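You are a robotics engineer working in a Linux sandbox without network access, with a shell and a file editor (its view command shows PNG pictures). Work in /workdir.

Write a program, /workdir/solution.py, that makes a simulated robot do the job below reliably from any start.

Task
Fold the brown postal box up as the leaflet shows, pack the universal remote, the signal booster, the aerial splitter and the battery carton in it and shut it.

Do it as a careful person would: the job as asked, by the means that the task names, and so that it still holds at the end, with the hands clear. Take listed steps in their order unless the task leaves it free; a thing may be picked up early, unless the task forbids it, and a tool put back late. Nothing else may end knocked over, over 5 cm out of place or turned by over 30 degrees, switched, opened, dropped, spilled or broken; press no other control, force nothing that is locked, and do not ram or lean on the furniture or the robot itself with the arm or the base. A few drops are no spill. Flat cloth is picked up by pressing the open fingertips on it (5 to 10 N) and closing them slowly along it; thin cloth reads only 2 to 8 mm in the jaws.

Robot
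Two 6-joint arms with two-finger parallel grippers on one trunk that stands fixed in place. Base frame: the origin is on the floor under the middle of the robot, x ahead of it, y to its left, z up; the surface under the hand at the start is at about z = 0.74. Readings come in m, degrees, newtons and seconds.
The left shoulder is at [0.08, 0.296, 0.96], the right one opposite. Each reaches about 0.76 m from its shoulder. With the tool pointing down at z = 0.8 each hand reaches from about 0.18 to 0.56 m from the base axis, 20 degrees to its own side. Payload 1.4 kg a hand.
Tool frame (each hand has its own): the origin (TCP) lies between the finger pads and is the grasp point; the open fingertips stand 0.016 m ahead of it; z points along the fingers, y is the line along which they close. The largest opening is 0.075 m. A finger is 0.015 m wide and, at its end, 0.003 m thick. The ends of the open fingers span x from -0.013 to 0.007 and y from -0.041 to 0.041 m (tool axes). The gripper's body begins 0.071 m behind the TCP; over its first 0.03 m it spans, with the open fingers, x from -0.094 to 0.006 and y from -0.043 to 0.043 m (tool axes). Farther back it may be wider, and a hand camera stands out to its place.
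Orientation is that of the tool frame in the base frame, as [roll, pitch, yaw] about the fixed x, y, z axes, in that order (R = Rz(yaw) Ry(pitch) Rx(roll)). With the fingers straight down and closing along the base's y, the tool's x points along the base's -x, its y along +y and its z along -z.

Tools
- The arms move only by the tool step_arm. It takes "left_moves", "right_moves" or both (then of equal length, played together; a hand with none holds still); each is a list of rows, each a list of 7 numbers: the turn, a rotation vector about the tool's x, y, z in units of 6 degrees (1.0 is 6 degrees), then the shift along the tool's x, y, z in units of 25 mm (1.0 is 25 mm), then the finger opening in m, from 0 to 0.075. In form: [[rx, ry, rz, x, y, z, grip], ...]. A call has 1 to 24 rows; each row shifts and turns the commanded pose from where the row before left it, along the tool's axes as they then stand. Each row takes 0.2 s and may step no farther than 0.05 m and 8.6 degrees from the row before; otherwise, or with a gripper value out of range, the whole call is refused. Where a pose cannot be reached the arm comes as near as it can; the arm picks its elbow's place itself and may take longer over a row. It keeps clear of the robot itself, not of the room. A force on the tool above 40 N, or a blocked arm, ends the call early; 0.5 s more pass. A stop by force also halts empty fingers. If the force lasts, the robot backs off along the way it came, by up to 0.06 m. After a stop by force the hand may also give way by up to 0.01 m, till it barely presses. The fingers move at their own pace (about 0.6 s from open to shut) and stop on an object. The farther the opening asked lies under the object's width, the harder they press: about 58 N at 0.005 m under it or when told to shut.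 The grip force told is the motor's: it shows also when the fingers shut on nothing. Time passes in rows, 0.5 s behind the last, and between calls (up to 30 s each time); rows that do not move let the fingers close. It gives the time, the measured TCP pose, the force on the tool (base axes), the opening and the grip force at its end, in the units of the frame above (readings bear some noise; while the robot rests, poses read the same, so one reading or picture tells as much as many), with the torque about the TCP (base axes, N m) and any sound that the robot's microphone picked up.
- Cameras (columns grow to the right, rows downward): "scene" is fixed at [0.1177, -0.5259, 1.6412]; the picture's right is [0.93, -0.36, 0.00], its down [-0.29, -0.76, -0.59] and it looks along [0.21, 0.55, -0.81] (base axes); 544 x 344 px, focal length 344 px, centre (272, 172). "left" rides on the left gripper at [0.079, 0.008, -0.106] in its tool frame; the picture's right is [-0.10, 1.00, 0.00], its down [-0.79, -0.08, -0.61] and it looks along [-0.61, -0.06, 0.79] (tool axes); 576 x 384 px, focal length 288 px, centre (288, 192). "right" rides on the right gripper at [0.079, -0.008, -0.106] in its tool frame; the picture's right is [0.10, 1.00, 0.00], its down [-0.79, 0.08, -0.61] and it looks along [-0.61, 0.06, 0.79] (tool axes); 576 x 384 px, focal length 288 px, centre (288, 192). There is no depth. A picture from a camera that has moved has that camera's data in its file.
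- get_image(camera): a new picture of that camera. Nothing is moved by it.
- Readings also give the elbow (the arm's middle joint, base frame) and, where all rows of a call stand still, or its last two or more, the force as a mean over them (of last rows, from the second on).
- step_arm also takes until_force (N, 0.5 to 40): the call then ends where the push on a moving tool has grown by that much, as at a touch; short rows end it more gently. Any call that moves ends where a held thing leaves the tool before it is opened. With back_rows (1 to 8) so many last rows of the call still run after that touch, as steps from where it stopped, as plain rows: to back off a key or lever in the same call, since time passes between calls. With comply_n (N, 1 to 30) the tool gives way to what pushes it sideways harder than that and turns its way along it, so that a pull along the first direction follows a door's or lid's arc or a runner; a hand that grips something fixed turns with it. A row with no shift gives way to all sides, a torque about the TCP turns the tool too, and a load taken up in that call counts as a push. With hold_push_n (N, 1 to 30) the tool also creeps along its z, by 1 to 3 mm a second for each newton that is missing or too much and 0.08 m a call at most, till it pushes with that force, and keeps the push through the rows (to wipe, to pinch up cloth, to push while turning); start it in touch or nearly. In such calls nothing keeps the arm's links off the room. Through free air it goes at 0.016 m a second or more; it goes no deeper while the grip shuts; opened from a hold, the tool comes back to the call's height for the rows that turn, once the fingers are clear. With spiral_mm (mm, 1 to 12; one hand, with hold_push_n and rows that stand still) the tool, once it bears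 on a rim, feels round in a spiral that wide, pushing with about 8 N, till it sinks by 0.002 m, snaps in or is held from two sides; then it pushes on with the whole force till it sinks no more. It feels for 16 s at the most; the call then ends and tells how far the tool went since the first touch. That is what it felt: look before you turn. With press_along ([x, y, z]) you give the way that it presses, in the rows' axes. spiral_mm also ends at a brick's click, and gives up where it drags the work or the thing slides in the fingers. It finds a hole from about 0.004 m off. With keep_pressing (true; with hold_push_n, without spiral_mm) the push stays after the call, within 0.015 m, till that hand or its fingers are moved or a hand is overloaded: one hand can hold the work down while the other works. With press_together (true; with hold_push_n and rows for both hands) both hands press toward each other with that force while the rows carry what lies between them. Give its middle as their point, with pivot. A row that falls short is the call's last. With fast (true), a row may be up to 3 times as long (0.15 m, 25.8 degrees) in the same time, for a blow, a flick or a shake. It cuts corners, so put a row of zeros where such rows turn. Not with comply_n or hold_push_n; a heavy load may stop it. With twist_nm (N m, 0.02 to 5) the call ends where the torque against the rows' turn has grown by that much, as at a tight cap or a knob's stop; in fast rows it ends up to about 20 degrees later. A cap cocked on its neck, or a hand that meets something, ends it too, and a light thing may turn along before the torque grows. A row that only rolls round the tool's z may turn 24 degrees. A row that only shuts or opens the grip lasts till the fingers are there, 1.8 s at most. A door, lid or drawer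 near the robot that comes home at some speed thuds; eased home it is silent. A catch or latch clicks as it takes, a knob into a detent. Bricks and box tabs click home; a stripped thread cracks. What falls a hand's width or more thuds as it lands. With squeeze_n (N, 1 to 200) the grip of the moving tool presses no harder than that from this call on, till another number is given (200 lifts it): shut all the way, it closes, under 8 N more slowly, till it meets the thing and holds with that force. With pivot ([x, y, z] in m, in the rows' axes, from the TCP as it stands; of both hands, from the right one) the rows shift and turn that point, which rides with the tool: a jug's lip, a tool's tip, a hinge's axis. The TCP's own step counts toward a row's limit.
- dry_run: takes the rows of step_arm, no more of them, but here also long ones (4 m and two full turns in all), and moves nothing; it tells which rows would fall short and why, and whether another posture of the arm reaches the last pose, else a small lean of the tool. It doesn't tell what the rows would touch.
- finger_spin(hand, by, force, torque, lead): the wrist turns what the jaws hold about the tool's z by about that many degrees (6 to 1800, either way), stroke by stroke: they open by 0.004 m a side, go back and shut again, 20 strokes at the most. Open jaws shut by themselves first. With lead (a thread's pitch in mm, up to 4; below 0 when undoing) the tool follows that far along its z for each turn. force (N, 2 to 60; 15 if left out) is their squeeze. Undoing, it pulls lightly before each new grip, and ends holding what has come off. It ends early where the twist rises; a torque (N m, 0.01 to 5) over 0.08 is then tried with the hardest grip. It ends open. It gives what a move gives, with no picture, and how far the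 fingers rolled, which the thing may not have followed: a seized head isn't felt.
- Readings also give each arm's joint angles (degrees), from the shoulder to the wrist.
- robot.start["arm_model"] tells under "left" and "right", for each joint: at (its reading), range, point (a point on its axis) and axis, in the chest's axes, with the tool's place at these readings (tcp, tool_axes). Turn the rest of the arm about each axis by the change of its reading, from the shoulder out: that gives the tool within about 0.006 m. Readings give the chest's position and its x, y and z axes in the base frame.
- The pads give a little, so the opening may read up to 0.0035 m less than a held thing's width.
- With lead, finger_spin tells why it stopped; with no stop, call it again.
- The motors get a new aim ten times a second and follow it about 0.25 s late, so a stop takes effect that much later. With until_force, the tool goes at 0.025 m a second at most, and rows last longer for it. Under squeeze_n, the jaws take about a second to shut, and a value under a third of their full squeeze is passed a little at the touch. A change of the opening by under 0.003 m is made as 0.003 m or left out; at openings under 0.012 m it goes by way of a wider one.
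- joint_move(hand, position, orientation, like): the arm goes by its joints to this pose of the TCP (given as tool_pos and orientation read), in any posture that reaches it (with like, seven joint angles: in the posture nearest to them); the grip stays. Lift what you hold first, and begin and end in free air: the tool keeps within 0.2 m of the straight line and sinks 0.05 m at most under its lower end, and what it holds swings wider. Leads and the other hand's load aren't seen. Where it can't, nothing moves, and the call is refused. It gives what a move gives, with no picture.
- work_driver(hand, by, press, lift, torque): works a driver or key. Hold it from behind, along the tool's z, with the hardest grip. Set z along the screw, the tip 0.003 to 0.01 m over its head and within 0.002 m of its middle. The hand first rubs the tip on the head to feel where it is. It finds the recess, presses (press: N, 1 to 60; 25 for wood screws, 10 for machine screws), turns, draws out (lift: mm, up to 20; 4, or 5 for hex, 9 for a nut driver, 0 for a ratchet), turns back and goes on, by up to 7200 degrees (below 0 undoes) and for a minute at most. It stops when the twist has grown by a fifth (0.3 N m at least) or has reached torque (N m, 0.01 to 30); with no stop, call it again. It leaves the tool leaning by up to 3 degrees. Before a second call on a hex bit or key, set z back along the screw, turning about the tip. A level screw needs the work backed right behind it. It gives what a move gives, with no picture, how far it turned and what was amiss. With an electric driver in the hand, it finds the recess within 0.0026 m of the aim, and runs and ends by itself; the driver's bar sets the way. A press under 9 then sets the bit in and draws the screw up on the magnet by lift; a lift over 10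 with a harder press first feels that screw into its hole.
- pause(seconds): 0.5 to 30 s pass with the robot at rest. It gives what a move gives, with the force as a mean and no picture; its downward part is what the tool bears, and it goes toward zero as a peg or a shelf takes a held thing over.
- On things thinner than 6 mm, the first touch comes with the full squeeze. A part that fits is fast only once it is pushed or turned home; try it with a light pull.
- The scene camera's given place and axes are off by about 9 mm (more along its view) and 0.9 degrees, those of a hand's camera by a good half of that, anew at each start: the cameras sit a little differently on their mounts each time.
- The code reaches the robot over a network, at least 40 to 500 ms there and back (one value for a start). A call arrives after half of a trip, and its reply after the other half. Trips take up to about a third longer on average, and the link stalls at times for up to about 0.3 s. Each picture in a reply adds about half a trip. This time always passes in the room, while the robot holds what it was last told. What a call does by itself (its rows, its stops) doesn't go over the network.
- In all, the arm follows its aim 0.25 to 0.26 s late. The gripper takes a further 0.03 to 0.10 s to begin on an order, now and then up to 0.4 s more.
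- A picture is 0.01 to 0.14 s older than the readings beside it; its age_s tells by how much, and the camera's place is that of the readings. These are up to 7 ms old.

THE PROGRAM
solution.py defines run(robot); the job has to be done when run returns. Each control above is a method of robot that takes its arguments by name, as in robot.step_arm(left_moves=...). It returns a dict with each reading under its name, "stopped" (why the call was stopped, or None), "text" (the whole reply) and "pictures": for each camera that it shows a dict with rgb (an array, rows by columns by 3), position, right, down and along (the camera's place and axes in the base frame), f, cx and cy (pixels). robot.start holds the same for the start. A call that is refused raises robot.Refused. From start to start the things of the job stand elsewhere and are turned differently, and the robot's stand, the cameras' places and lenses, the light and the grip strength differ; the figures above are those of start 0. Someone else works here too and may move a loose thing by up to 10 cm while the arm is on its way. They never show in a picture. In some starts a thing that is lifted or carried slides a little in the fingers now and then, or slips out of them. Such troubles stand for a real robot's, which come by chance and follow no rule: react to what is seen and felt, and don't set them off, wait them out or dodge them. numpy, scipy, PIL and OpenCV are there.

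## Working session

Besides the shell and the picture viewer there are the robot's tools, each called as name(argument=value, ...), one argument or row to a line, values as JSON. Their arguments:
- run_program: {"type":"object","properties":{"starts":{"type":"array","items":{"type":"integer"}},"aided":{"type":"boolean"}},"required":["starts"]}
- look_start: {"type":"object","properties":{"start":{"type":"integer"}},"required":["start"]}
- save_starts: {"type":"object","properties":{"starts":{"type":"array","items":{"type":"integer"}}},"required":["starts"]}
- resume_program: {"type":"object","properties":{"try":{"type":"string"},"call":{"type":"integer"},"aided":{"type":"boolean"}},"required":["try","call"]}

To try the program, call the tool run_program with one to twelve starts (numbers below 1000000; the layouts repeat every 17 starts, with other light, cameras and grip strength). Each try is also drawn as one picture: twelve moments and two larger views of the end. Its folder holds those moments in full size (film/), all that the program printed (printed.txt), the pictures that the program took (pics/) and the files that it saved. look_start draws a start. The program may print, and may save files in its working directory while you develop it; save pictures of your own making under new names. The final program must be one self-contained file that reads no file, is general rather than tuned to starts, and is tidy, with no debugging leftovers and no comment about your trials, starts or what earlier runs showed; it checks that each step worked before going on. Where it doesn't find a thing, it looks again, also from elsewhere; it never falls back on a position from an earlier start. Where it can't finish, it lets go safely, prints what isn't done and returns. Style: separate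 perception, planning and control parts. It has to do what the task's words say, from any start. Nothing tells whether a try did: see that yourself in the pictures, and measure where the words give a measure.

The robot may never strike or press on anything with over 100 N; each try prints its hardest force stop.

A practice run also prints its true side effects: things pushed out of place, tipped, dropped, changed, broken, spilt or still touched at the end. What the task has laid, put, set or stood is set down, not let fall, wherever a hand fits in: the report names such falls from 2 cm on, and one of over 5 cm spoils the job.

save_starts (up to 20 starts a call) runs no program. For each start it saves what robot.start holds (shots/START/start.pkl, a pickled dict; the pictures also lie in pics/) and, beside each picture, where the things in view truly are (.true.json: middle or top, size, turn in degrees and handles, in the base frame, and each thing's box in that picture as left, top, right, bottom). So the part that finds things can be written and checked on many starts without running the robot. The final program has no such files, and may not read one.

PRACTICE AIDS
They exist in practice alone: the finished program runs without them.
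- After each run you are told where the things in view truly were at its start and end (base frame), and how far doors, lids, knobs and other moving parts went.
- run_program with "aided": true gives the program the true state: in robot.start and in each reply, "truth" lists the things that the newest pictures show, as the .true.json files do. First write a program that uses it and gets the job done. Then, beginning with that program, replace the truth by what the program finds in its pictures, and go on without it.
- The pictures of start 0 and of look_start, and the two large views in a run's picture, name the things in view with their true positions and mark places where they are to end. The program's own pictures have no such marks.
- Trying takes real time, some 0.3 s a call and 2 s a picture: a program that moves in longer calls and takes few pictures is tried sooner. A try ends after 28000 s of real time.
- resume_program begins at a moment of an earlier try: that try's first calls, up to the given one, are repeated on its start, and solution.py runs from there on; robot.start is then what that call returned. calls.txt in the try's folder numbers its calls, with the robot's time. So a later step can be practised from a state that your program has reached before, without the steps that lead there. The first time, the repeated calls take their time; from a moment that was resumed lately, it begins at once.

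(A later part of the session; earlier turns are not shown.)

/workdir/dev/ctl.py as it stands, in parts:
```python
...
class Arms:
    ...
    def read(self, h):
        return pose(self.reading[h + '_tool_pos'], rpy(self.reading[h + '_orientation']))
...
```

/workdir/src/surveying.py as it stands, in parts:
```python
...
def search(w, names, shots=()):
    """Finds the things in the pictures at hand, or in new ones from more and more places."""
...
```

```bash
cd /workdir; W=190 tmp/lg 063_start42 84 112; W=190 tmp/lg 063_start27 396 425
```

```text
 [84] t151 start/lift_edge 12 l p[431.4 63.1 16.4] F[0 -2 22] o26.1 
 [85] t154 start/lift_edge 8 l p[415.7 60.3 46.5] F[3 -3 -2] o74.6 
 [86] LOOK l sup 61 ag 0 shift [0.3 0 0.1] dbox [4.5 0.1] be [6.8 0.2] 0.4 | true | off {'side-': 7}
 [87] t156 start/lift_edge 5 l p[458.6 57.1 91.8] F[-5 4 0] o74.6 
 [88] t158 start/lift_edge 4 l p[447.6 63.2 33.9] F[-3 2 1] o74.6 
 [89] LOOK l sup 85 ag 2 shift [-0.8 1.4 -0.2] dbox [-1.6 1.2] be [5.2 1.4] -0.4 | true | off {'side-': 6}
 [90] t160 start/lift_edge 3 l p[450.2 59.4 28] F[-6 4 1] o74.6 
 [91] LOOK l sup 84 ag 4 shift [-0.5 1.2 -0] dbox [-0.4 0.2] be [4.8 1.6] -0.4 | true | off {'side-': 6}
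 [92] t163 start/lift_edge 11 l p[452.7 58.9 18.6] F[-4 2 5] o74.6 stopped in row 11 (left hand): the force on the tool passed its limit at 49 N (the readings are from after the stop); the c
TROUBLE raising the far side: stopped in row 11 (left hand): the force on the tool passed its limit at 49 N (the readings are from after the stop); the commanded pose is now the measured one
 [93] t164 free_hands/withdraw 3 l p[452.5 59.2 19] F[-4 1 4] o74.6 r p[312.7 -115.3 121.1] F[0 -0 -0] o0.0 
 [94] t166 free_hands/withdraw 5 l p[455.1 57.9 61.2] F[1 -1 -3] o74.6 r p[314.7 -141.4 162.5] F[-1 1 -2] o0.0 
TROUBLE freeing the hands: the left arm cannot reach [0.5 0.1 0.9] [('rise', 156), ('move', 142), ('track', 60)]
 [95] t168 free_hands/withdraw 3 l p[454.1 58.6 61.9] F[1 -0 -2] o74.6 r p[313 -142.1 162.7] F[-0 2 -2] o0.0 
 [96] t169 free_hands/withdraw 5 l p[462.5 53.5 99.3] F[1 -0 -1] o74.6 r p[314.5 -167.3 204.5] F[-0 1 -2] o0.0 
TROUBLE freeing the hands: the left arm cannot reach [0.5 0 0.9] [('rise', 156), ('move', 142), ('track', 60)]
 [97] t171 free_hands/withdraw 3 l p[462.5 53.5 99.5] F[0 -1 -1] o74.6 r p[313 -167.6 205.4] F[2 0 -1] o0.0 
TROUBLE freeing the hands: the left arm cannot reach [0.5 0 0.9] [('withdraw', 163), ('move', 142), ('track', 60)]
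 [98] t172 stand_by/rise 1 l p[462.6 53.8 95.4] F[-7 4 -0] o74.6 
 [99] t175 stand_by/reach 15 l p[279.6 348.4 202.6] F[2 1 0] o74.6 
 [100] ANCHOR left [1.3 -0.1 -0.8]
 [101] t177 stand_by/rise 1 r p[312.7 -167.1 205.7] F[2 0 -1] o0.0 
 [102] t179 stand_by/reach 5 r p[290 -342.4 199.2] F[-0 1 -2] o0.0 
 [103] ANCHOR right [0.8 1.4 -1.2]
 [104] t183 look_closely/look_over 11 r p[274 -64.7 221.1] F[-3 -3 -1] o74.9 
 [105] LOOK r sup 200 ag 0 shift [-0.1 -0.6 -0.5] dbox [-4.5 -0.2] be [0.3 1.5] -0.2 | true | off {}
 [106] t185 stand_by/rise 1 r p[274.9 -64.9 221.4] F[-3 -1 -1] o74.9 
 [107] t188 stand_by/reach 8 r p[286.4 -346.8 199.9] F[3 -1 0] o74.9 
 [108] t190 look_closely/look_over 11 l p[272.1 62.7 222.7] F[-4 3 -2] o74.6 
 [109] LOOK l sup 196 ag 0 shift [-0 0.2 0.8] dbox [-1 -2.5] be [-0.7 -1] -0.2 | true | off {}
 [110] t192 stand_by/rise 1 l p[272.3 61.1 223.5] F[-3 3 -1] o74.6 
 [111] t195 stand_by/reach 8 l p[273.7 348.2 203.4] F[3 1 0] o74.6 
 [112] t197 far_side/raise_side 6 r p[313 -125.3 122.3] F[0 1 2] o0.0 
 [396] t745 pack/pick_up 4 r p[527.7 -296.9 24.1] F[0 0 2] o45.3 G26 
 [397] t746 pack/pick_up 2 r p[528.8 -297.4 33.1] F[1 0 -4] o45.3 G26 
 [398] t751 put_in_box/carry 17 r p[449.6 -10.8 93] F[-5 -4 -1] o45.3 G26 
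 [399] LOOK r sup 109 ag 3 shift [0.9 -0 1.5] dbox [2.3 0.7] be [1.6 1.8] 0.4 | true bear-=92 side-=89 rim=90 fear-=90 inner=89 front=89 bear+=89 side+=90 fear+=90 | off {}
 [400] t754 pack/put_in_box 12 r p[441.8 -11.9 28] F[-2 -4 9] o45.3 G26 
 [401] t757 put_in_box/let_go 4 r p[442.8 -12.1 29.4] F[0 -1 0] o51.5 
 [402] t758 put_in_box/let_go 1 r p[442.8 -12.1 29.4] F[0 -2 1] o51.5 
 [403] t760 pack/put_in_box 6 r p[443.2 -9.4 80.8] F[0 -0 -3] o51.5 
 [404] t762 pack/put_in_box 4 r p[441.7 -10.2 120.6] F[-1 -1 -2] o74.8 
 [405] SIGHT r signal booster q54.9 ov0.88 sh1.00 moved [7.9 -2.3] err [7.9 1]
TROUBLE packing the signal booster: the signal booster is not seen to lie in the box []
 [406] t764 free_hands/withdraw 3 l p[317.8 345.1 199] F[-1 -0 -0] o74.8 r p[442.1 -9.9 121.1] F[-0 -1 -2] o74.8 
 [407] t766 free_hands/withdraw 5 r p[429.4 -8 166.6] F[-1 -1 -2] o74.8 
 [408] t766 free_hands/rise 1 l p[318 346 198.9] F[-0 0 1] o74.8 r p[428.8 -7.5 167.2] F[-1 -1 -0] o74.8 
 [409] t768 stand_by/rise 1 r p[429 -7.5 167.4] F[-3 -2 -2] o74.8 
 [410] t770 stand_by/reach 11 r p[291.8 -359.4 202] F[2 -1 0] o74.8 
 [411] t774 look_closely/look_over 11 l p[299.4 50.3 222] F[-3 3 -1] o74.8 
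 [412] LOOK l sup 308 ag 0 shift [0.5 -0.1 0.6] dbox [-4.8 -3.6] be [-3.2 -1.8] -0.1 | true bear+=89 side+=90 wing+=93 bear-=92 fear+=90 rim=90 inner=89 front=89 | off {}
 [413] t775 stand_by/rise 1 l p[299 50.2 221.6] F[2 -2 0] o74.8 
 [414] t778 stand_by/reach 8 l p[314.1 345 200.2] F[4 1 1] o74.8 
 [415] t781 look_closely/look_over 11 r p[305.7 -54.2 225.1] F[-4 -2 -2] o74.8 
 [416] LOOK r sup 282 ag 0 shift [0.5 -0.2 0.9] dbox [1 1.4] be [-2.1 -0.5] 0.2 | true side+=90 rim=90 fear+=90 bear+=89 flap=64 inner=89 front=89 wing+=93 fear-=90 | off {}
 [417] t782 stand_by/rise 1 r p[306.8 -53.1 226.4] F[-3 -2 -2] o74.8 
 [418] t785 stand_by/reach 8 r p[285.8 -355.5 203.1] F[2 -1 1] o74.8 
 [419] t786 locate/rise 1 l p[315.8 345.3 200] F[-4 -0 -1] o74.8 
 [420] t790 locate/reach 15 l p[418.7 -12.4 136.4] F[-5 3 -0] o74.8 
 [421] SIGHT l signal booster q29.3 ov0.80 sh1.00 moved [8.9 -10.1] err [8.9 -6.8]
 [422] t791 stand_by/rise 1 l p[417.8 -12.8 136.6] F[-3 2 1] o74.8 
 [423] t794 stand_by/reach 12 l p[317.3 346.9 201.3] F[3 1 -0] o74.8 
 [424] t796 locate/rise 1 r p[286.5 -357.2 203.2] F[3 -0 0] o74.8 
 [425] t799 locate/reach 14 r p[431.7 -36 173.8] F[-5 -4 -1] o74.8 
```

```bash
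cd /workdir; W=150 tmp/lg 063_start42 43 86 "LOOK|lift_edge 1[0-9]|TROUBLE"; W=150 tmp/lg 063_start27 425 440 "SIGHT|TROUBLE|=="; for r in runs/061_* runs/063_*; do grep -A1 "pack/put_in_box 4" $r/log.txt | grep SIGHT | sed -E 's/.*SIGHT . [a-z]+ ([a-z]+)/\1/; s/ +/ /g'; done | sort | cut -c1-100
```

```text
 [61] LOOK r sup 189 ag 1 shift [-0.1 0.1 0.8] dbox [0.5 -0] be [0.5 -0] -0.1 | true | off {}
 [67] LOOK r sup 179 ag 0 shift [-1.2 0.6 -0.3] dbox [-13.4 13.7] be [4.3 -1.3] 0.3 | true | off {}
 [69] t126 start/lift_edge 14 l p[452 62.7 92.3] F[-5 3 0] o74.9 
 [71] LOOK l sup 96 ag 2 shift [-0.4 1.4 0.3] dbox [-0.1 2] be [4.3 0.7] -0.4 | true | off {}
 [73] LOOK l sup 85 ag 1 shift [-0.4 1.2 -0.1] dbox [-0 0.7] be [4.3 1.4] -0.5 | true | off {}
 [74] t132 start/lift_edge 11 l p[452.3 62.2 16.8] F[-9 1 30] o74.2 
 [75] t136 start/lift_edge 12 l p[430.8 64.7 17.1] F[-1 -1 21] o29.0 
 [77] LOOK l sup 61 ag 0 shift [-0 0.3 -0.5] dbox [0.9 2.5] be [4.2 3] 1.1 | true | off {}
 [80] LOOK l sup 89 ag 4 shift [-0.5 0.7 -0.1] dbox [-0.6 -1.4] be [3.5 1.6] 0.7 | true | off {}
 [82] LOOK l sup 87 ag 0 shift [-0.4 1 -0.3] dbox [-0.3 -0.5] be [3.2 1.1] 0.7 | true | off {}
 [83] t148 start/lift_edge 11 l p[451.3 61.6 16.1] F[-7 -2 30] o74.2 
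 [84] t151 start/lift_edge 12 l p[431.4 63.1 16.4] F[0 -2 22] o26.1 
 [86] LOOK l sup 61 ag 0 shift [0.3 0 0.1] dbox [4.5 0.1] be [6.8 0.2] 0.4 | true | off {'side-': 7}
 [426] SIGHT r signal booster q36.7 ov0.84 sh1.00 moved [-1.7 9.6] err [7.2 2.7]
== [426] t799 11 packing the signal booster: box(396,-29,89) wing+=93 bear+=89 side+=90 inner=89 rim=90 flap=64 front=89 fear+=90 bear-=92 wing-=98 si
 [429] SIGHT r aerial splitter q22.2 ov0.90 sh1.00 moved [-3.6 0.8] err [-3.3 -1.2]
 [432] SIGHT r aerial splitter q35.4 ov0.94 sh1.00 moved [-0.9 0.7] err [-4.2 -0.5]
booster q54.9 ov0.88 sh1.00 moved [ 7.9 -2.3] err [7.9 1. ]
booster q60.1 ov0.91 sh1.00 moved [3.3 0.3] err [9.3 0.6]
booster q60.6 ov0.91 sh1.00 moved [ 4.2 -0.5] err [0.5 2.3]
booster q61.4 ov0.90 sh1.00 moved [ 6.5 -3.3] err [1. 0.1]
booster q61.8 ov0.92 sh1.00 moved [ 5.3 -1. ] err [-0.8 2.4]
booster q63.9 ov0.91 sh1.00 moved [ 2.3 -0.6] err [-2.7 2.3]
booster q63.9 ov0.92 sh1.00 moved [3. 0.6] err [-0.2 1. ]
booster q66.2 ov0.92 sh1.00 moved [ 5.5 -1.3] err [-2.3 2.1]
carton q53.6 ov0.96 sh1.00 moved [-0. -0.1] err [1.8 0. ]
carton q54.1 ov0.95 sh1.00 moved [-1.1 -0.4] err [1.2 0.6]
carton q54.4 ov0.96 sh1.00 moved [ 2.4 -1.2] err [1. 0.3]
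carton q54.6 ov0.96 sh1.00 moved [ 1.5 -0.2] err [0.2 0.3]
carton q56.0 ov0.96 sh1.00 moved [-1.1 -1.2] err [ 0.7 -1.8]
carton q57.4 ov0.96 sh1.00 moved [-0.1 0.4] err [2.1 0.5]
carton q57.9 ov0.97 sh1.00 moved [-0.7 1.7] err [ 1. -0.1]
carton q59.2 ov0.97 sh1.00 moved [ 0.3 -1. ] err [ 0.1 -0.6]
remote q15.7 ov0.97 sh0.66 moved [-0.6 0.6] err [0.1 0.1]
remote q17.3 ov0.98 sh0.68 moved [7.4 0.7] err [-1.8 0.3]
remote q19.0 ov0.97 sh0.69 moved [2.1 1.4] err [-0.7 1.4]
remote q20.8 ov0.96 sh0.71 moved [5. 0.5] err [-0.4 0.7]
remote q25.0 ov0.97 sh0.74 moved [ 2.9 -0.8] err [-2.1 -0.2]
remote q33.3 ov0.97 sh0.79 moved [ 1.4 -1.2] err [ 1.5 -1. ]
remote q4.0 ov0.84 sh0.54 moved [-10.5 0.6] err [-1.2 -0.1]
remote q47.9 ov0.84 sh1.00 moved [32.6 1.7] err [33.4 -0.4]
remote q8.8 ov0.96 sh0.58 moved [ 1.1 -0.3] err [-2.6 -1.2]
splitter q29.6 ov0.93 sh1.00 moved [1.1 3.1] err [3.7 0.6]
splitter q30.1 ov0.93 sh1.00 moved [3.3 0.8] err [1.8 1.3]
splitter q30.5 ov0.93 sh1.00 moved [ 2.1 -0.1] err [0.4 2.2]
splitter q31.9 ov0.95 sh1.00 moved [2.8 0.6] err [1.8 2. ]
splitter q32.3 ov0.95 sh1.00 moved [2.4 0.6] err [0.2 2.6]
splitter q32.7 ov0.96 sh1.00 moved [4.2 1.6] err [3. 2.5]
splitter q33.1 ov0.94 sh1.00 moved [ 0. -0.5] err [1. 1.1]
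splitter q35.9 ov0.97 sh1.00 moved [1.8 1.9] err [1.8 2.2]
```

```bash
cd /workdir; grep -l "moved \[32.6" runs/06*/log.txt; W=150 tmp/lg 063_start42 112 135 "LOOK|lift_edge 1[0-9]|TROUBLE|=="; cat tmp/lifts.py; python tmp/lifts.py 063; python tmp/lifts.py 061; cat tmp/sv.py; cat tmp/ov.py
```

```text
runs/061_start23/log.txt
 [113] t200 start/lift_edge 12 l p[457 60.6 93.5] F[-5 4 -0] o74.6 
 [115] LOOK l sup 95 ag 0 shift [0.6 1.2 0.1] dbox [2.8 1] be [2.1 -0.1] -0.2 | true | off {}
 [117] LOOK l sup 97 ag 0 shift [0.3 1.5 -0.2] dbox [1.7 1.2] be [3.8 1.1] -0.5 | true | off {}
 [118] t207 start/lift_edge 11 l p[453.8 59.1 15] F[-6 0 29] o74.2 
 [119] t210 start/lift_edge 12 l p[438.3 61.1 22.8] F[1 -2 26] o66.3 G10 
 [121] LOOK l sup 47 ag 0 shift [-0.7 0.2 -0.7] dbox [-0.5 0] be [4.3 1.2] 0.9 | true side-=15 | off {}
 [127] LOOK l sup 99 ag 0 shift [-0.4 0.7 -0.4] dbox [-0.1 0.4] be [4.2 1.6] 0.6 | true side-=15 | off {}
 [133] LOOK l sup 51 ag 10 shift [-0.5 0.2 0.3] dbox [-0.1 -0.5] be [3.1 2.1] -0.4 | true side-=89 fear-=-36 bear-=-36 | off {'bear-': -16}
== [135] t241 1 raising the far side: box(344,35,-93) bear-=-36 side-=89 fear-=-36
import re,glob,sys
for f in sorted(glob.glob(f'/workdir/runs/{sys.argv[1]}_start*/log.txt')):
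    L=open(f).read().split('\n'); out=[]; step=1
    for i,l in enumerate(L):
        m=re.match(r'== .*? t\d+ (\d+)',l)
        if m: step=int(m[1])+1
        m=re.search(r'\[(\d+)\] t\d+ \S*lift_edge (12|14)  (\w) p\[(.*?)\] F\[(.*?)\] o(\S+)',l)
        if m and 'lift_edge' in L[i-1] and 'LOOK' in L[i-2]:
            p=re.search(r'p\[(.*?)\] F\[(.*?)\]',L[i-1]); be=re.search(r'boxerr \[(.*?)\]',L[i-2])[1].split()
            k={1:'side-',2:'side\+',5:'inner',6:'wing\+',7:'wing-',8:'flap'}.get(step,'x'); a=re.search(r'true.*?'+k+r'=(\d+).*\| off',L[i+2])
            ang=a[1] if a else '0'
            s=f"{m[1]} {k.replace(chr(92),'')} F{float(p[2].split()[2]):.0f}>{float(m[5].split()[2]):.0f} o{float(m[6]):.0f} a{ang} be{float(be[0]):.0f},{float(be[1]):.0f}"
            out.append(s)
    print(f.split('/')[-2][4:],' | '.join(out))
start27 117 side- F29>27 o64 a13 be2,1 | 150 side+ F26>28 o51 a0 be1,4 | 159 side+ F27>24 o27 a0 be1,4 | 168 side+ F28>29 o67 a14 be1,4 | 244 inner F29>26 o62 a8 be-0,2 | 287 wing+ F28>19 o46 a15 be1,-2 | 311 wing- F30>25 o60 a17 be1,-1 | 335 flap F30>25 o63 a18 be2,0
start29 88 side- F29>28 o66 a14 be3,0 | 121 side+ F30>27 o61 a13 be3,2 | 197 inner F30>30 o63 a9 be-0,1 | 249 wing+ F34>22 o41 a9 be-1,-1 | 258 wing+ F34>19 o49 a23 be-0,-2 | 282 wing- F30>24 o52 a17 be0,1 | 306 flap F30>29 o64 a19 be-0,0
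start31 61 side- F28>23 o55 a14 be4,2 | 112 side+ F26>21 o38 a13 be2,4 | 188 inner F27>28 o63 a3 be0,1 | 231 wing+ F25>26 o62 a19 be-1,-2 | 255 wing- F30>24 o55 a17 be0,0 | 279 flap F31>29 o63 a19 be-1,0
start32 104 side- F29>18 o16 a0 be3,2 | 113 side- F27>23 o64 a14 be5,2 | 146 side+ F29>23 o61 a12 be4,2 | 222 inner F30>19 o35 a6 be-1,-1 | 265 wing+ F29>20 o57 a16 be-2,-1 | 289 wing- F29>20 o51 a5 be-0,0 | 298 wing- F29>22 o57 a22 be-0,1 | 322 flap F26>23 o49 a7 be-2,1 | 331 flap F28>13 o53 a24 be-0,-0
start33 87 side- F28>26 o65 a15 be1,-1 | 120 side+ F27>28 o66 a14 be2,0
start41 68 side- F30>23 o32 a0 be5,2 | 77 side- F29>27 o63 a14 be5,2 | 110 side+ F30>29 o65 a12 be4,4 | 186 inner F29>29 o62 a11 be-1,1
start42 75 side- F30>21 o29 a0 be4,1 | 84 side- F30>22 o26 a0 be3,1 | 119 side- F29>26 o66 a15 be4,1 | 152 side+ F26>26 o65 a13 be2,2 | 228 inner F29>30 o64 a7 be0,1 | 275 wing+ F26>26 o63 a18 be0,-2 | 299 wing- F31>25 o62 a18 be2,0 | 323 flap F29>28 o63 a19 be1,-0
start43 72 side- F30>28 o66 a14 be2,2 | 105 side+ F27>28 o66 a14 be-0,2 | 181 inner F29>29 o65 a9 be0,2 | 224 wing+ F25>28 o63 a18 be1,-3 | 248 wing- F30>25 o60 a18 be2,0 | 272 flap F30>30 o64 a19 be-1,1
start20 72 side- F29>25 o64 a13 be-1,-1 | 105 side+ F29>23 o52 a13 be-1,0 | 181 inner F29>20 o51 a10 be-0,0 | 224 wing+ F30>22 o55 a17 be-1,-2 | 248 wing- F29>27 o60 a17 be-0,0 | 272 flap F30>26 o58 a20 be-1,1
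start21 79 side- F28>26 o64 a13 be2,-1 | 112 side+ F26>27 o67 a14 be0,1 | 188 inner F29>27 o62 a9 be-1,-1 | 234 wing+ F26>25 o63 a18 be0,-2 | 258 wing- F29>25 o61 a18 be3,-3 | 282 flap F27>27 o64 a19 be1,-1
start23 103 side- F29>25 o40 a10 be1,2 | 136 side+ F29>28 o62 a13 be1,3 | 212 inner F31>27 o61 a9 be-2,-1 | 255 wing+ F29>28 o64 a19 be-2,-2 | 279 wing- F30>18 o57 a17 be-1,-2 | 303 flap F27>24 o62 a19 be-2,-1
start24 
start25 
start26 294 side- F30>23 o27 a0 be4,2 | 303 side- F30>24 o32 a0 be5,2 | 312 side- F31>23 o27 a0 be5,2 | 321 side- F30>26 o60 a15 be4,2 | 354 side+ F27>26 o54 a12 be3,3 | 430 inner F30>26 o59 a6 be-0,2 | 473 wing+ F26>17 o52 a10 be-0,-1 | 505 wing- F30>21 o60 a17 be1,1 | 529 flap F28>25 o54 a18 be-0,1
import sys; sys.path.insert(0,'/workdir/src')
from job import *
import os
if os.path.exists("/workdir/tmp/v.png"): os.remove("/workdir/tmp/v.png")
import pickle
np.set_printoptions(precision=1,suppress=True,linewidth=200)
def shots(run):
    S={s.n:s for s in pickle.load(open(f'/workdir/runs/{run}/shots.pkl','rb'))}
    for s in S.values():
        if s.rgb.ndim==1: s.rgb=cv2.imdecode(s.rgb,1)[...,::-1].copy()
    try: W=state(run,max(pickle.load(open(f'/workdir/runs/{run}/states.pkl','rb'))))
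    except Exception: W=None
    for s in S.values():
        if not hasattr(s,'hidden') and s.name in SIDE: s.hidden=filled_in(W.arms[s.name].hidden)
    return S
def state(run,k):
    return pickle.loads(pickle.load(open(f'/workdir/runs/{run}/states.pkl','rb'))[k][1])
def tile(ims,cols,out,scale=1):
    ims=[cv2.resize(i,None,fx=scale,fy=scale,interpolation=cv2.INTER_AREA) for i in ims]
    while len(ims)%cols: ims.append(ims[0]*0)
    cv2.imwrite(out,np.vstack([np.hstack(ims[i:i+cols]) for i in range(0,len(ims),cols)])[...,::-1])
if __name__=='__main__':
    ims=[]
    for a in sys.argv[3:]:
        run,ns=a.split(':'); S=shots(run)
        for n in ns.split(','):
            im=S[int(n)].rgb.copy(); cv2.putText(im,f'{run[4:]} {n}',(5,18),0,.6,(255,255,0),2); ims.append(im)
    tile(ims,int(sys.argv[1]),'/workdir/tmp/v.png',float(sys.argv[2]))
from relook import *
def overlay(s,f=None):
    f=f or refit(s); im=cv2.resize(s.rgb,None,fx=2,fy=2)
    panel,flat,u,n=silhouette(s,inv(f.box)@f.camera,f.folds); off,found=find_steps(s,u,n,3)
    card,behind=s.card_and_background
    inner,outer=(np.moveaxis(u+k*n,-1,0)[::-1] for k in(-2.5,5))
    a1=ndimage.map_coordinates(behind,inner,order=0); a2=ndimage.map_coordinates(card,outer,order=0)
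    for p,ok,x,y in zip(u,found,a1,a2):
        cv2.circle(im,tuple(np.round(p*2+.5).astype(int)),3,(255,0,0) if x else (255,0,255) if y else (0,255,0) if ok else (255,255,0),-1)
    cv2.putText(im,f'{s.n} s{f.support} a{f.against}',(5,36),0,1.2,(255,255,0),2)
    return im
if __name__=='__main__':
    ims=[]
    for a in sys.argv[3:]:
        run,ns=a.split(':'); S=shots(run); ims+=[overlay(S[int(n)]) for n in ns.split(',')]
    tile(ims,int(sys.argv[1]),'/workdir/tmp/v.png',float(sys.argv[2])/2)/workdir/tmp/lifts.py:10: SyntaxWarning: invalid escape sequence '\+'
  k={1:'side-',2:'side\+',5:'inner',6:'wing\+',7:'wing-',8:'flap'}.get(step,'x'); a=re.search(r'true.*?'+k+r'=(\d+).*\| off',L[i+2])
/workdir/tmp/lifts.py:10: SyntaxWarning: invalid escape sequence '\+'
  k={1:'side-',2:'side\+',5:'inner',6:'wing\+',7:'wing-',8:'flap'}.get(step,'x'); a=re.search(r'true.*?'+k+r'=(\d+).*\| off',L[i+2])
/workdir/tmp/lifts.py:10: SyntaxWarning: invalid escape sequence '\+'
  k={1:'side-',2:'side\+',5:'inner',6:'wing\+',7:'wing-',8:'flap'}.get(step,'x'); a=re.search(r'true.*?'+k+r'=(\d+).*\| off',L[i+2])
/workdir/tmp/lifts.py:10: SyntaxWarning: invalid escape sequence '\+'
  k={1:'side-',2:'side\+',5:'inner',6:'wing\+',7:'wing-',8:'flap'}.get(step,'x'); a=re.search(r'true.*?'+k+r'=(\d+).*\| off',L[i+2])
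```

```bash
cd /workdir; cat > tmp/lifts.py <<'E'
import re,glob,sys,numpy as np
rows=[]
for run in sys.argv[1:]:
  for f in sorted(glob.glob(f'/workdir/runs/{run}_start*/log.txt')):
    L=open(f).read().split('\n'); step=1
    for i,l in enumerate(L):
        m=re.match(r'== .*? t\d+ (\d+)',l)
        if m: step=int(m[1])+1
        m=re.search(r'\[(\d+)\] t\d+ \S*lift_edge (\d+)  (\w) p\[(.*?)\] F\[(.*?)\] o(\S+)',l)
        if m and 'lift_edge' in L[i-1] and 'LOOK' in L[i-2] and 'lift_edge' in L[i+1] and 'stopped' not in L[i-1]:
            p=re.search(r'p\[(.*?)\] F\[(.*?)\]',L[i-1]); k={1:'side-',2:'side+',5:'inner',6:'wing+',7:'wing-',8:'flap'}.get(step,'x')
            if float(p[2].split()[2])<15: continue
            a=re.search(r'true.*?'+re.escape(k)+r'=(\d+).*\| off',L[i+2]); ang=int(a[1]) if a else 0
            if k=='inner':
                a=re.search(r'true.*?rim=(\d+).*\| off',L[i+2]); ang+=int(a[1]) if a else 0
            P,Q=np.array(p[1].split(),float),np.array(m[4].split(),float); d=Q-P
            inw={'side-':-d[0],'wing-':-d[0],'side+':d[0],'wing+':d[0]}.get(k,abs(d[1])); o=float(m[6]); top=np.radians(33 if k=='inner' else 24)
            slip=37.5-o/2*np.cos(top)+16*np.sin(top)-inw; outer=inw+37.5-o/2*np.cos(top)-16*np.sin(top)
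            rows.append((k,ang,f"{f.split('/')[-2][9:]}:o{o:.0f} in{slip:.0f} out{outer:.0f} a{ang}"))
for k in sorted({r[0] for r in rows}):
    R=sorted((r for r in rows if r[0]==k),key=lambda r:r[1]); print(k,len(R),' | '.join(r[2] for r in R))
E
python tmp/lifts.py 061 063
```

```text
flap 11 32:o49 in0 out30 a7 | 26:o54 in2 out24 a18 | 27:o63 in-8 out25 a18 | 21:o64 in-4 out21 a19 | 23:o62 in-0 out18 a19 | 29:o64 in-5 out21 a19 | 31:o63 in-4 out21 a19 | 42:o63 in-1 out19 a19 | 43:o64 in-1 out18 a19 | 20:o58 in-1 out23 a20 | 32:o53 in5 out21 a24
inner 11 32:o35 in3 out43 a11 | 26:o59 in3 out23 a12 | 21:o62 in-3 out25 a13 | 31:o63 in-3 out25 a13 | 20:o51 in5 out27 a14 | 23:o61 in2 out22 a14 | 27:o62 in-3 out26 a14 | 29:o63 in-1 out23 a14 | 42:o64 in-1 out22 a14 | 41:o62 in-1 out25 a15 | 43:o65 in0 out20 a15
side+ 14 27:o51 in-2 out30 a0 | 27:o27 in1 out50 a0 | 26:o54 in3 out24 a12 | 32:o61 in-3 out22 a12 | 41:o65 in-4 out19 a12 | 20:o52 in-3 out30 a13 | 23:o62 in-0 out19 a13 | 29:o61 in-0 out20 a13 | 31:o38 in4 out36 a13 | 42:o65 in-4 out19 a13 | 21:o67 in-5 out19 a14 | 27:o67 in-5 out19 a14 | 33:o66 in-5 out19 a14 | 43:o66 in-3 out17 a14
side- 19 26:o27 in13 out38 a0 | 26:o32 in9 out37 a0 | 26:o27 in10 out40 a0 | 32:o16 in10 out50 a0 | 41:o32 in9 out37 a0 | 42:o29 in9 out39 a0 | 42:o26 in12 out39 a0 | 23:o40 in4 out34 a10 | 20:o64 in-2 out19 a13 | 21:o64 in-1 out18 a13 | 27:o64 in-1 out18 a13 | 29:o66 in-3 out18 a14 | 31:o55 in2 out23 a14 | 32:o64 in-4 out21 a14 | 41:o63 in-0 out17 a14 | 43:o66 in-2 out17 a14 | 26:o60 in4 out16 a15 | 33:o65 in-1 out16 a15 | 42:o66 in-2 out16 a15
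wing+ 11 29:o41 in-3 out40 a9 | 26:o52 in-4 out31 a10 | 27:o46 in-1 out34 a15 | 32:o57 in-1 out24 a16 | 20:o55 in-1 out26 a17 | 21:o63 in-7 out24 a18 | 42:o63 in-6 out24 a18 | 43:o63 in-5 out22 a18 | 23:o64 in-7 out24 a19 | 31:o62 in-6 out24 a19 | 29:o49 in3 out27 a23
wing- 11 32:o51 in0 out29 a5 | 20:o60 in-2 out23 a17 | 23:o57 in3 out20 a17 | 26:o60 in0 out20 a17 | 27:o60 in-3 out23 a17 | 29:o52 in6 out22 a17 | 31:o55 in4 out21 a17 | 21:o61 in-1 out21 a18 | 42:o62 in-1 out19 a18 | 43:o60 in-0 out20 a18 | 32:o57 in1 out22 a22
```

```bash
cd /workdir; sed -n '/^class Sighting/,$p' src/perception.py; grep -n "^def \|^class " src/perception.py; grep -l "err \[9.3" runs/06*/log.txt; python tmp/sv.py 2 1.0 063_start27:405,426
```

```text
class Sighting:
    """Where a thing lies, how well its shape fitted, the share of it that was in view and its area in pixels."""

    def __init__(self, overlap, place, share, area):
        self.overlap, self.place, self.share = overlap, place, min(share, 1.0)
        self.quality = np.sqrt(area) * (overlap * self.share) ** 4


def find_thing(shot, name, hidden=None, level=TABLE):
    """The best sighting in one picture of a thing that lies flat at that level, or None."""
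    thing = THINGS[name]
    blind = np.zeros(shot.rgb.shape[:2], bool) if hidden is None else hidden.copy()
    blind[[0, -1]] = blind[:, [0, -1]] = True
    near_blind = cv2.dilate(blind.astype(np.uint8), np.ones((5, 5))) > 0
    mask = (thing_mask(shot, name) & ~blind).astype(np.uint8)
    mask = cv2.morphologyEx(mask, cv2.MORPH_CLOSE, np.ones((1, 1) if name == 'aerial splitter' else (5, 5)))
    if name == 'universal remote':      # the card's cut edges are as dark, but thin
        mask = cv2.morphologyEx(ndimage.binary_fill_holes(mask).astype(np.uint8), cv2.MORPH_OPEN, np.ones((7, 7)))

    def hull(x):
        corners = shot.project(shot.camera, apply(lying(x[0] * MM, x[1] * MM, x[2], level), thing.seen))
        return cv2.convexHull(corners.astype(np.float32))[:, 0], corners

    def filled(polygon):
        return cv2.fillConvexPoly(np.zeros_like(mask), np.round(polygon * 16).astype(np.int32), 1, shift=4) > 0

    def residuals(x):
        corners = hull(x)[1]
        a = corners[cv2.convexHull(corners.astype(np.float32), returnPoints=False)[:, 0]]
        sides = np.roll(a, -1, 0) - a
        normals = sides[:, ::-1] * [1, -1] / np.linalg.norm(sides, axis=1)[:, None]
        return np.r_[((rim[:, None] - a) * normals).sum(2).max(1) + 0.5, (x - guess) / 30]

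    best = None
    for contour in cv2.findContours(mask, cv2.RETR_EXTERNAL, cv2.CHAIN_APPROX_NONE)[0]:
        if len(contour) < 16:
            continue
        pixels = contour[:, 0]
        rays = shot.rays(shot.camera, pixels)
        if rays[:, 2].max() > -0.2:
            continue
        spots = shot.camera[:2, 3] + rays[:, :2] * (level + thing.seen[:, 2].mean() - shot.camera[2, 3]) / rays[:, 2:]
        middle, size, angle = cv2.minAreaRect((spots / MM).astype(np.float32))
        if not 0.5 < max(size) * MM / np.ptp(thing.seen, axis=0).max() < 2.2:
            continue
        blob = filled(cv2.convexHull(pixels)[:, 0]) & ~blind
        rim = pixels[~near_blind[pixels[:, 1], pixels[:, 0]]][::max(1, len(pixels) // 120)]
        if len(rim) < 12 or not on_table(middle) or name == 'universal remote' and not is_remote(shot, blob, blind):
            continue
        for turn in (0, 45, 90, 135):
            guess = x = np.array([*middle, angle + turn])
            for scale in (4.0, 1.0):
                x, _ = least_squares(residuals, x, len(rim), scale, rounds=4)
            model = filled(hull(x)[0]) & ~blind
            overlap = (model & blob).sum() / (model | blob).sum()
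            if overlap > (best[0] if best else 0.5):
                place = lying(x[0] * MM, x[1] * MM, x[2], level)
                best = overlap, place, model.sum() / cv2.contourArea(hull(x)[0]), model.sum()
    return best and Sighting(*best)
8:class Shot:
58:def white_balance(shots):
75:def from_above(shot, image, places, height):
82:def table_map(shots):
87:def shadow(folds, lid_heading, half):
96:def find_box(shots, states, lid_headings, half=130):
110:def fit_line(points):
120:def find_table(shots):
133:def find_leaflet(shots, edge):
154:def outline_samples():
168:def meets_card(poses, origin, directions, length=np.inf):
179:def placed(poses, panel, points):
184:def edges_in_view(shot, camera, poses, chosen=True):
201:def silhouette(shot, camera, folds):
209:def find_fold(shot, camera, folds, name, angles):
227:def find_steps(shot, u, n, reach):
243:class OutlineFit:
290:def find_finger_ends(shots):
304:def calibrate(shots, box):
341:def find_gripper(shots):
350:def filled_in(mask):
355:def thing_mask(shot, name):
372:def is_remote(shot, blob, blind):
381:def on_table(place):
385:class Sighting:
393:def find_thing(shot, name, hidden=None, level=TABLE):
runs/061_start20/log.txt
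```

View /workdir/tmp/v.png

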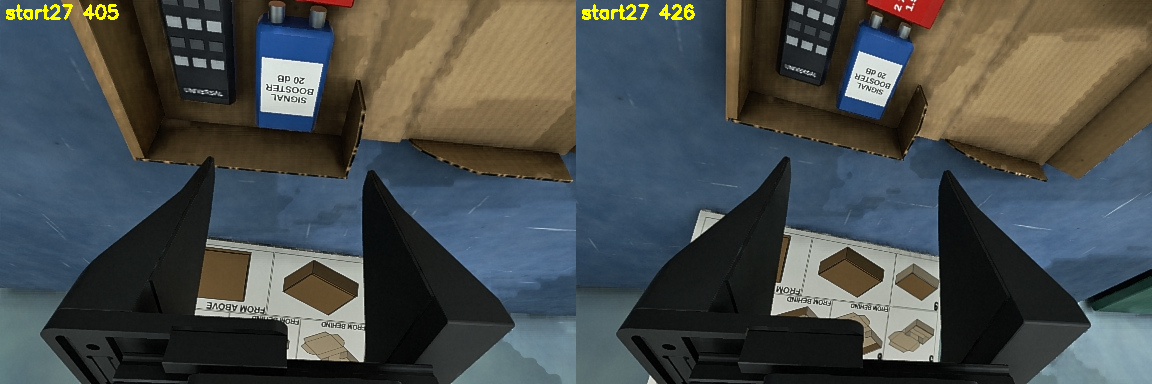

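```bash
cd /workdir; for r in runs/048_* runs/061_* runs/063_*; do grep "== .* 12 pack" $r/log.txt | grep -oE "(mote|rton|ster|tter)\[[^]]*\]/-?[0-9]+" | sed -E 's/ +/ /g' | tr '\n' ' '; echo; done | grep -v '^$'; sed -n 1,57p src/perception.py; sed -n 350,384p src/perception.py
```

```text
mote[ 7.4 -31.4 12. ]/0 rton[18.4 26.1 11. ]/0 ster[-49.4 32.6 14. ]/0 tter[63.5 27.7 11. ]/1 
mote[ 0.5 -31. 12. ]/0 rton[17.5 29.7 11. ]/0 ster[-47.4 33.8 14. ]/1 tter[59.5 31. 11. ]/1 
mote[ -4.9 -31.2 12. ]/-0 rton[22. 27.8 11. ]/-0 ster[-37. 28.7 14. ]/1 tter[63.1 27.2 11. ]/-0 
mote[ -6. -30. 12.]/0 rton[19. 29. 11.]/0 ster[-48. 31. 14.]/1 tter[70. 27. 11.]/3 
mote[ 7.5 -31.1 12. ]/1 rton[19.5 29.7 11. ]/0 ster[-38.5 30.7 14. ]/0 tter[60.5 25.9 11. ]/0 
mote[ -5.5 -30.9 12. ]/0 rton[17.5 29.7 11. ]/0 ster[-47.5 30.8 14. ]/1 tter[58.5 30. 11. ]/0 
mote[ 0.4 -31.1 12. ]/0 rton[19.6 30. 11. ]/0 ster[-41.6 27.2 14. ]/0 tter[58.5 27. 11. ]/1 
mote[ -5.1 -30.8 12. ]/1 rton[19. 29.4 11. ]/-1 ster[-47. 29.7 14. ]/1 tter[58. 28. 11.]/-1 
mote[ -2.4 -32. 12. ]/0 rton[19.5 26.3 11. ]/0 ster[-46.5 30.2 14. ]/1 tter[58.5 28. 11. ]/0 
mote[ 0.6 -32. 12. ]/0 rton[17.5 29.3 11. ]/0 ster[-47.6 33.2 14. ]/0 tter[61.5 29.1 11. ]/0 
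mote[ -8. -32. 12.]/0 rton[18. 29. 11.]/-1 ster[-48. 32. 14.]/0 tter[61. 26. 11.]/-1 
mote[ -3.5 -31.1 12. ]/1 rton[19.5 29.3 11. ]/0 ster[-50.6 32.1 14. ]/0 tter[58.5 29. 11. ]/1 
from models import *

# ======================================================================================================================
# Perception
# ======================================================================================================================


class Shot:
    """A picture with its camera's data and, from a hand's camera, the joint angles at which it was taken."""

    def __init__(self, name, picture, given_mount=None):
        self.name, self.rgb = name, picture['rgb']
        self.f, self.centre = picture['f'], np.array([picture['cx'], picture['cy']]) - 0.5
        U, _, V = np.linalg.svd(np.c_[picture['right'], picture['down'], picture['along']])
        self.camera = pose(picture['position'], U @ V)
        self.gains, self.hidden = np.ones(3), np.zeros(self.rgb.shape[:2], bool)
        if given_mount is not None:
            self.joints, self.given_mount = inverse(name, self.camera @ inv(given_mount)), given_mount

    def project(self, camera, points):
        d = apply(inv(camera), points)
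        return d[..., :2] / np.maximum(d[..., 2:], 1e-3) * self.f + self.centre

    def rays(self, camera, pixels):
        d = (np.asarray(pixels, float) - self.centre) / self.f
        return np.concatenate([d, np.ones(d.shape[:-1] + (1,))], -1) @ camera[:3, :3].T

    def colours(self, blur=0.0):
        rgb = self.rgb.astype(np.float32) * self.gains.astype(np.float32)
        return cv2.GaussianBlur(rgb, (0, 0), blur) if blur else rgb

    def chroma(self):
        """Red against blue, green against both, and brightness."""
        rgb = self.colours(0.7)
        total = rgb.sum(2)
        return (rgb[..., 0] - rgb[..., 2]) / (total + 10), (3 * rgb[..., 1] - total) / (total + 10), total

    def card_and_table(self):
        warm, green, total = self.chroma()
        plain = (np.abs(green) < 0.08) & (total > 70)
        return plain & (warm > 0.09) & (warm < 0.3), plain & (warm < -0.06) & (warm > -0.27)

    @property
    def level(self):
        """How bright the card and the table are."""
        surroundings = np.logical_or(*self.card_and_table())
        return np.median(self.colours()[surroundings].sum(1)) if surroundings.any() else 300

    @cached_property
    def card_and_background(self):
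        """What is surely card, and what lies behind it: the table, or anything pale that is not brown."""
        (card, table), (warm, _, total) = self.card_and_table(), self.chroma()
        card &= warm > 0.115
        pale = (warm < 0.075) & (total > (0.55 * np.median(total[card]) if card.any() else 200))
        return card, table | pale & ~self.hidden


def filled_in(mask):
    hull = cv2.convexHull(cv2.findNonZero(mask.astype(np.uint8)))
    return cv2.fillConvexPoly(np.zeros(mask.shape, np.uint8), hull, 1) > 0


def thing_mask(shot, name):
    """The pixels that have the colour by which a thing is known."""
    r, g, b = np.moveaxis(shot.colours(0.5), -1, 0) + 4
    if name == 'battery carton':
        return r > 2.1 * np.maximum(g, b)
    if name == 'aerial splitter':
        count, blobs = cv2.connectedComponents(((g > 0.7 * r) & (r > 0.9 * g) & (g > 2.0 * b)).astype(np.uint8))
        label_hue = np.r_[9, ndimage.median(g / r, blobs, np.arange(1, count + 1))[:-1]]
        return g / r > np.maximum(label_hue - 0.04, 0.77)[blobs]      # the brass connectors are a little redder
    if name == 'signal booster':
        return (b > 2.5 * r) & (b > 1.45 * g)
    brightness = (r + g + b) / shot.level
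    brown, blue = (r > 1.3 * b) & (r < 1.7 * g) & (r > 1.08 * g) & (g < 2.2 * b), (b > 1.45 * r) & (b < 3 * r) & (b > g)
    body = ~brown & (~blue & (brightness < 0.75) & (r < 1.3 * g) & (b < 1.45 * r) | (brightness < 0.25)) & ~shot.hidden
    return body | ~brown & ~blue & (cv2.morphologyEx(body.astype(np.uint8), cv2.MORPH_CLOSE, np.ones((19, 19))) > 0)


def is_remote(shot, blob, blind):
    """Whether a dark blob has red, green and pale keys and lies on the table or the card."""
    r, g, b = (shot.colours(0.5)[blob] / shot.level).T
    keys = (r - np.maximum(g, b) > 0.08, g - np.maximum(r, b) > 0.03, np.minimum(r, np.minimum(g, b)) > 0.28)
    grown = [cv2.dilate(blob.astype(np.uint8), np.ones((k, k))) > 0 for k in (7, 13)]
    around = np.logical_or(*shot.card_and_table())[grown[1] & ~grown[0] & ~blind]
    return all(0.002 < key.mean() < 0.4 for key in keys) and around.sum() > 0.4 * len(around)


def on_table(place):
    return 120 < place[0] < 950 and abs(place[1]) < 700
```

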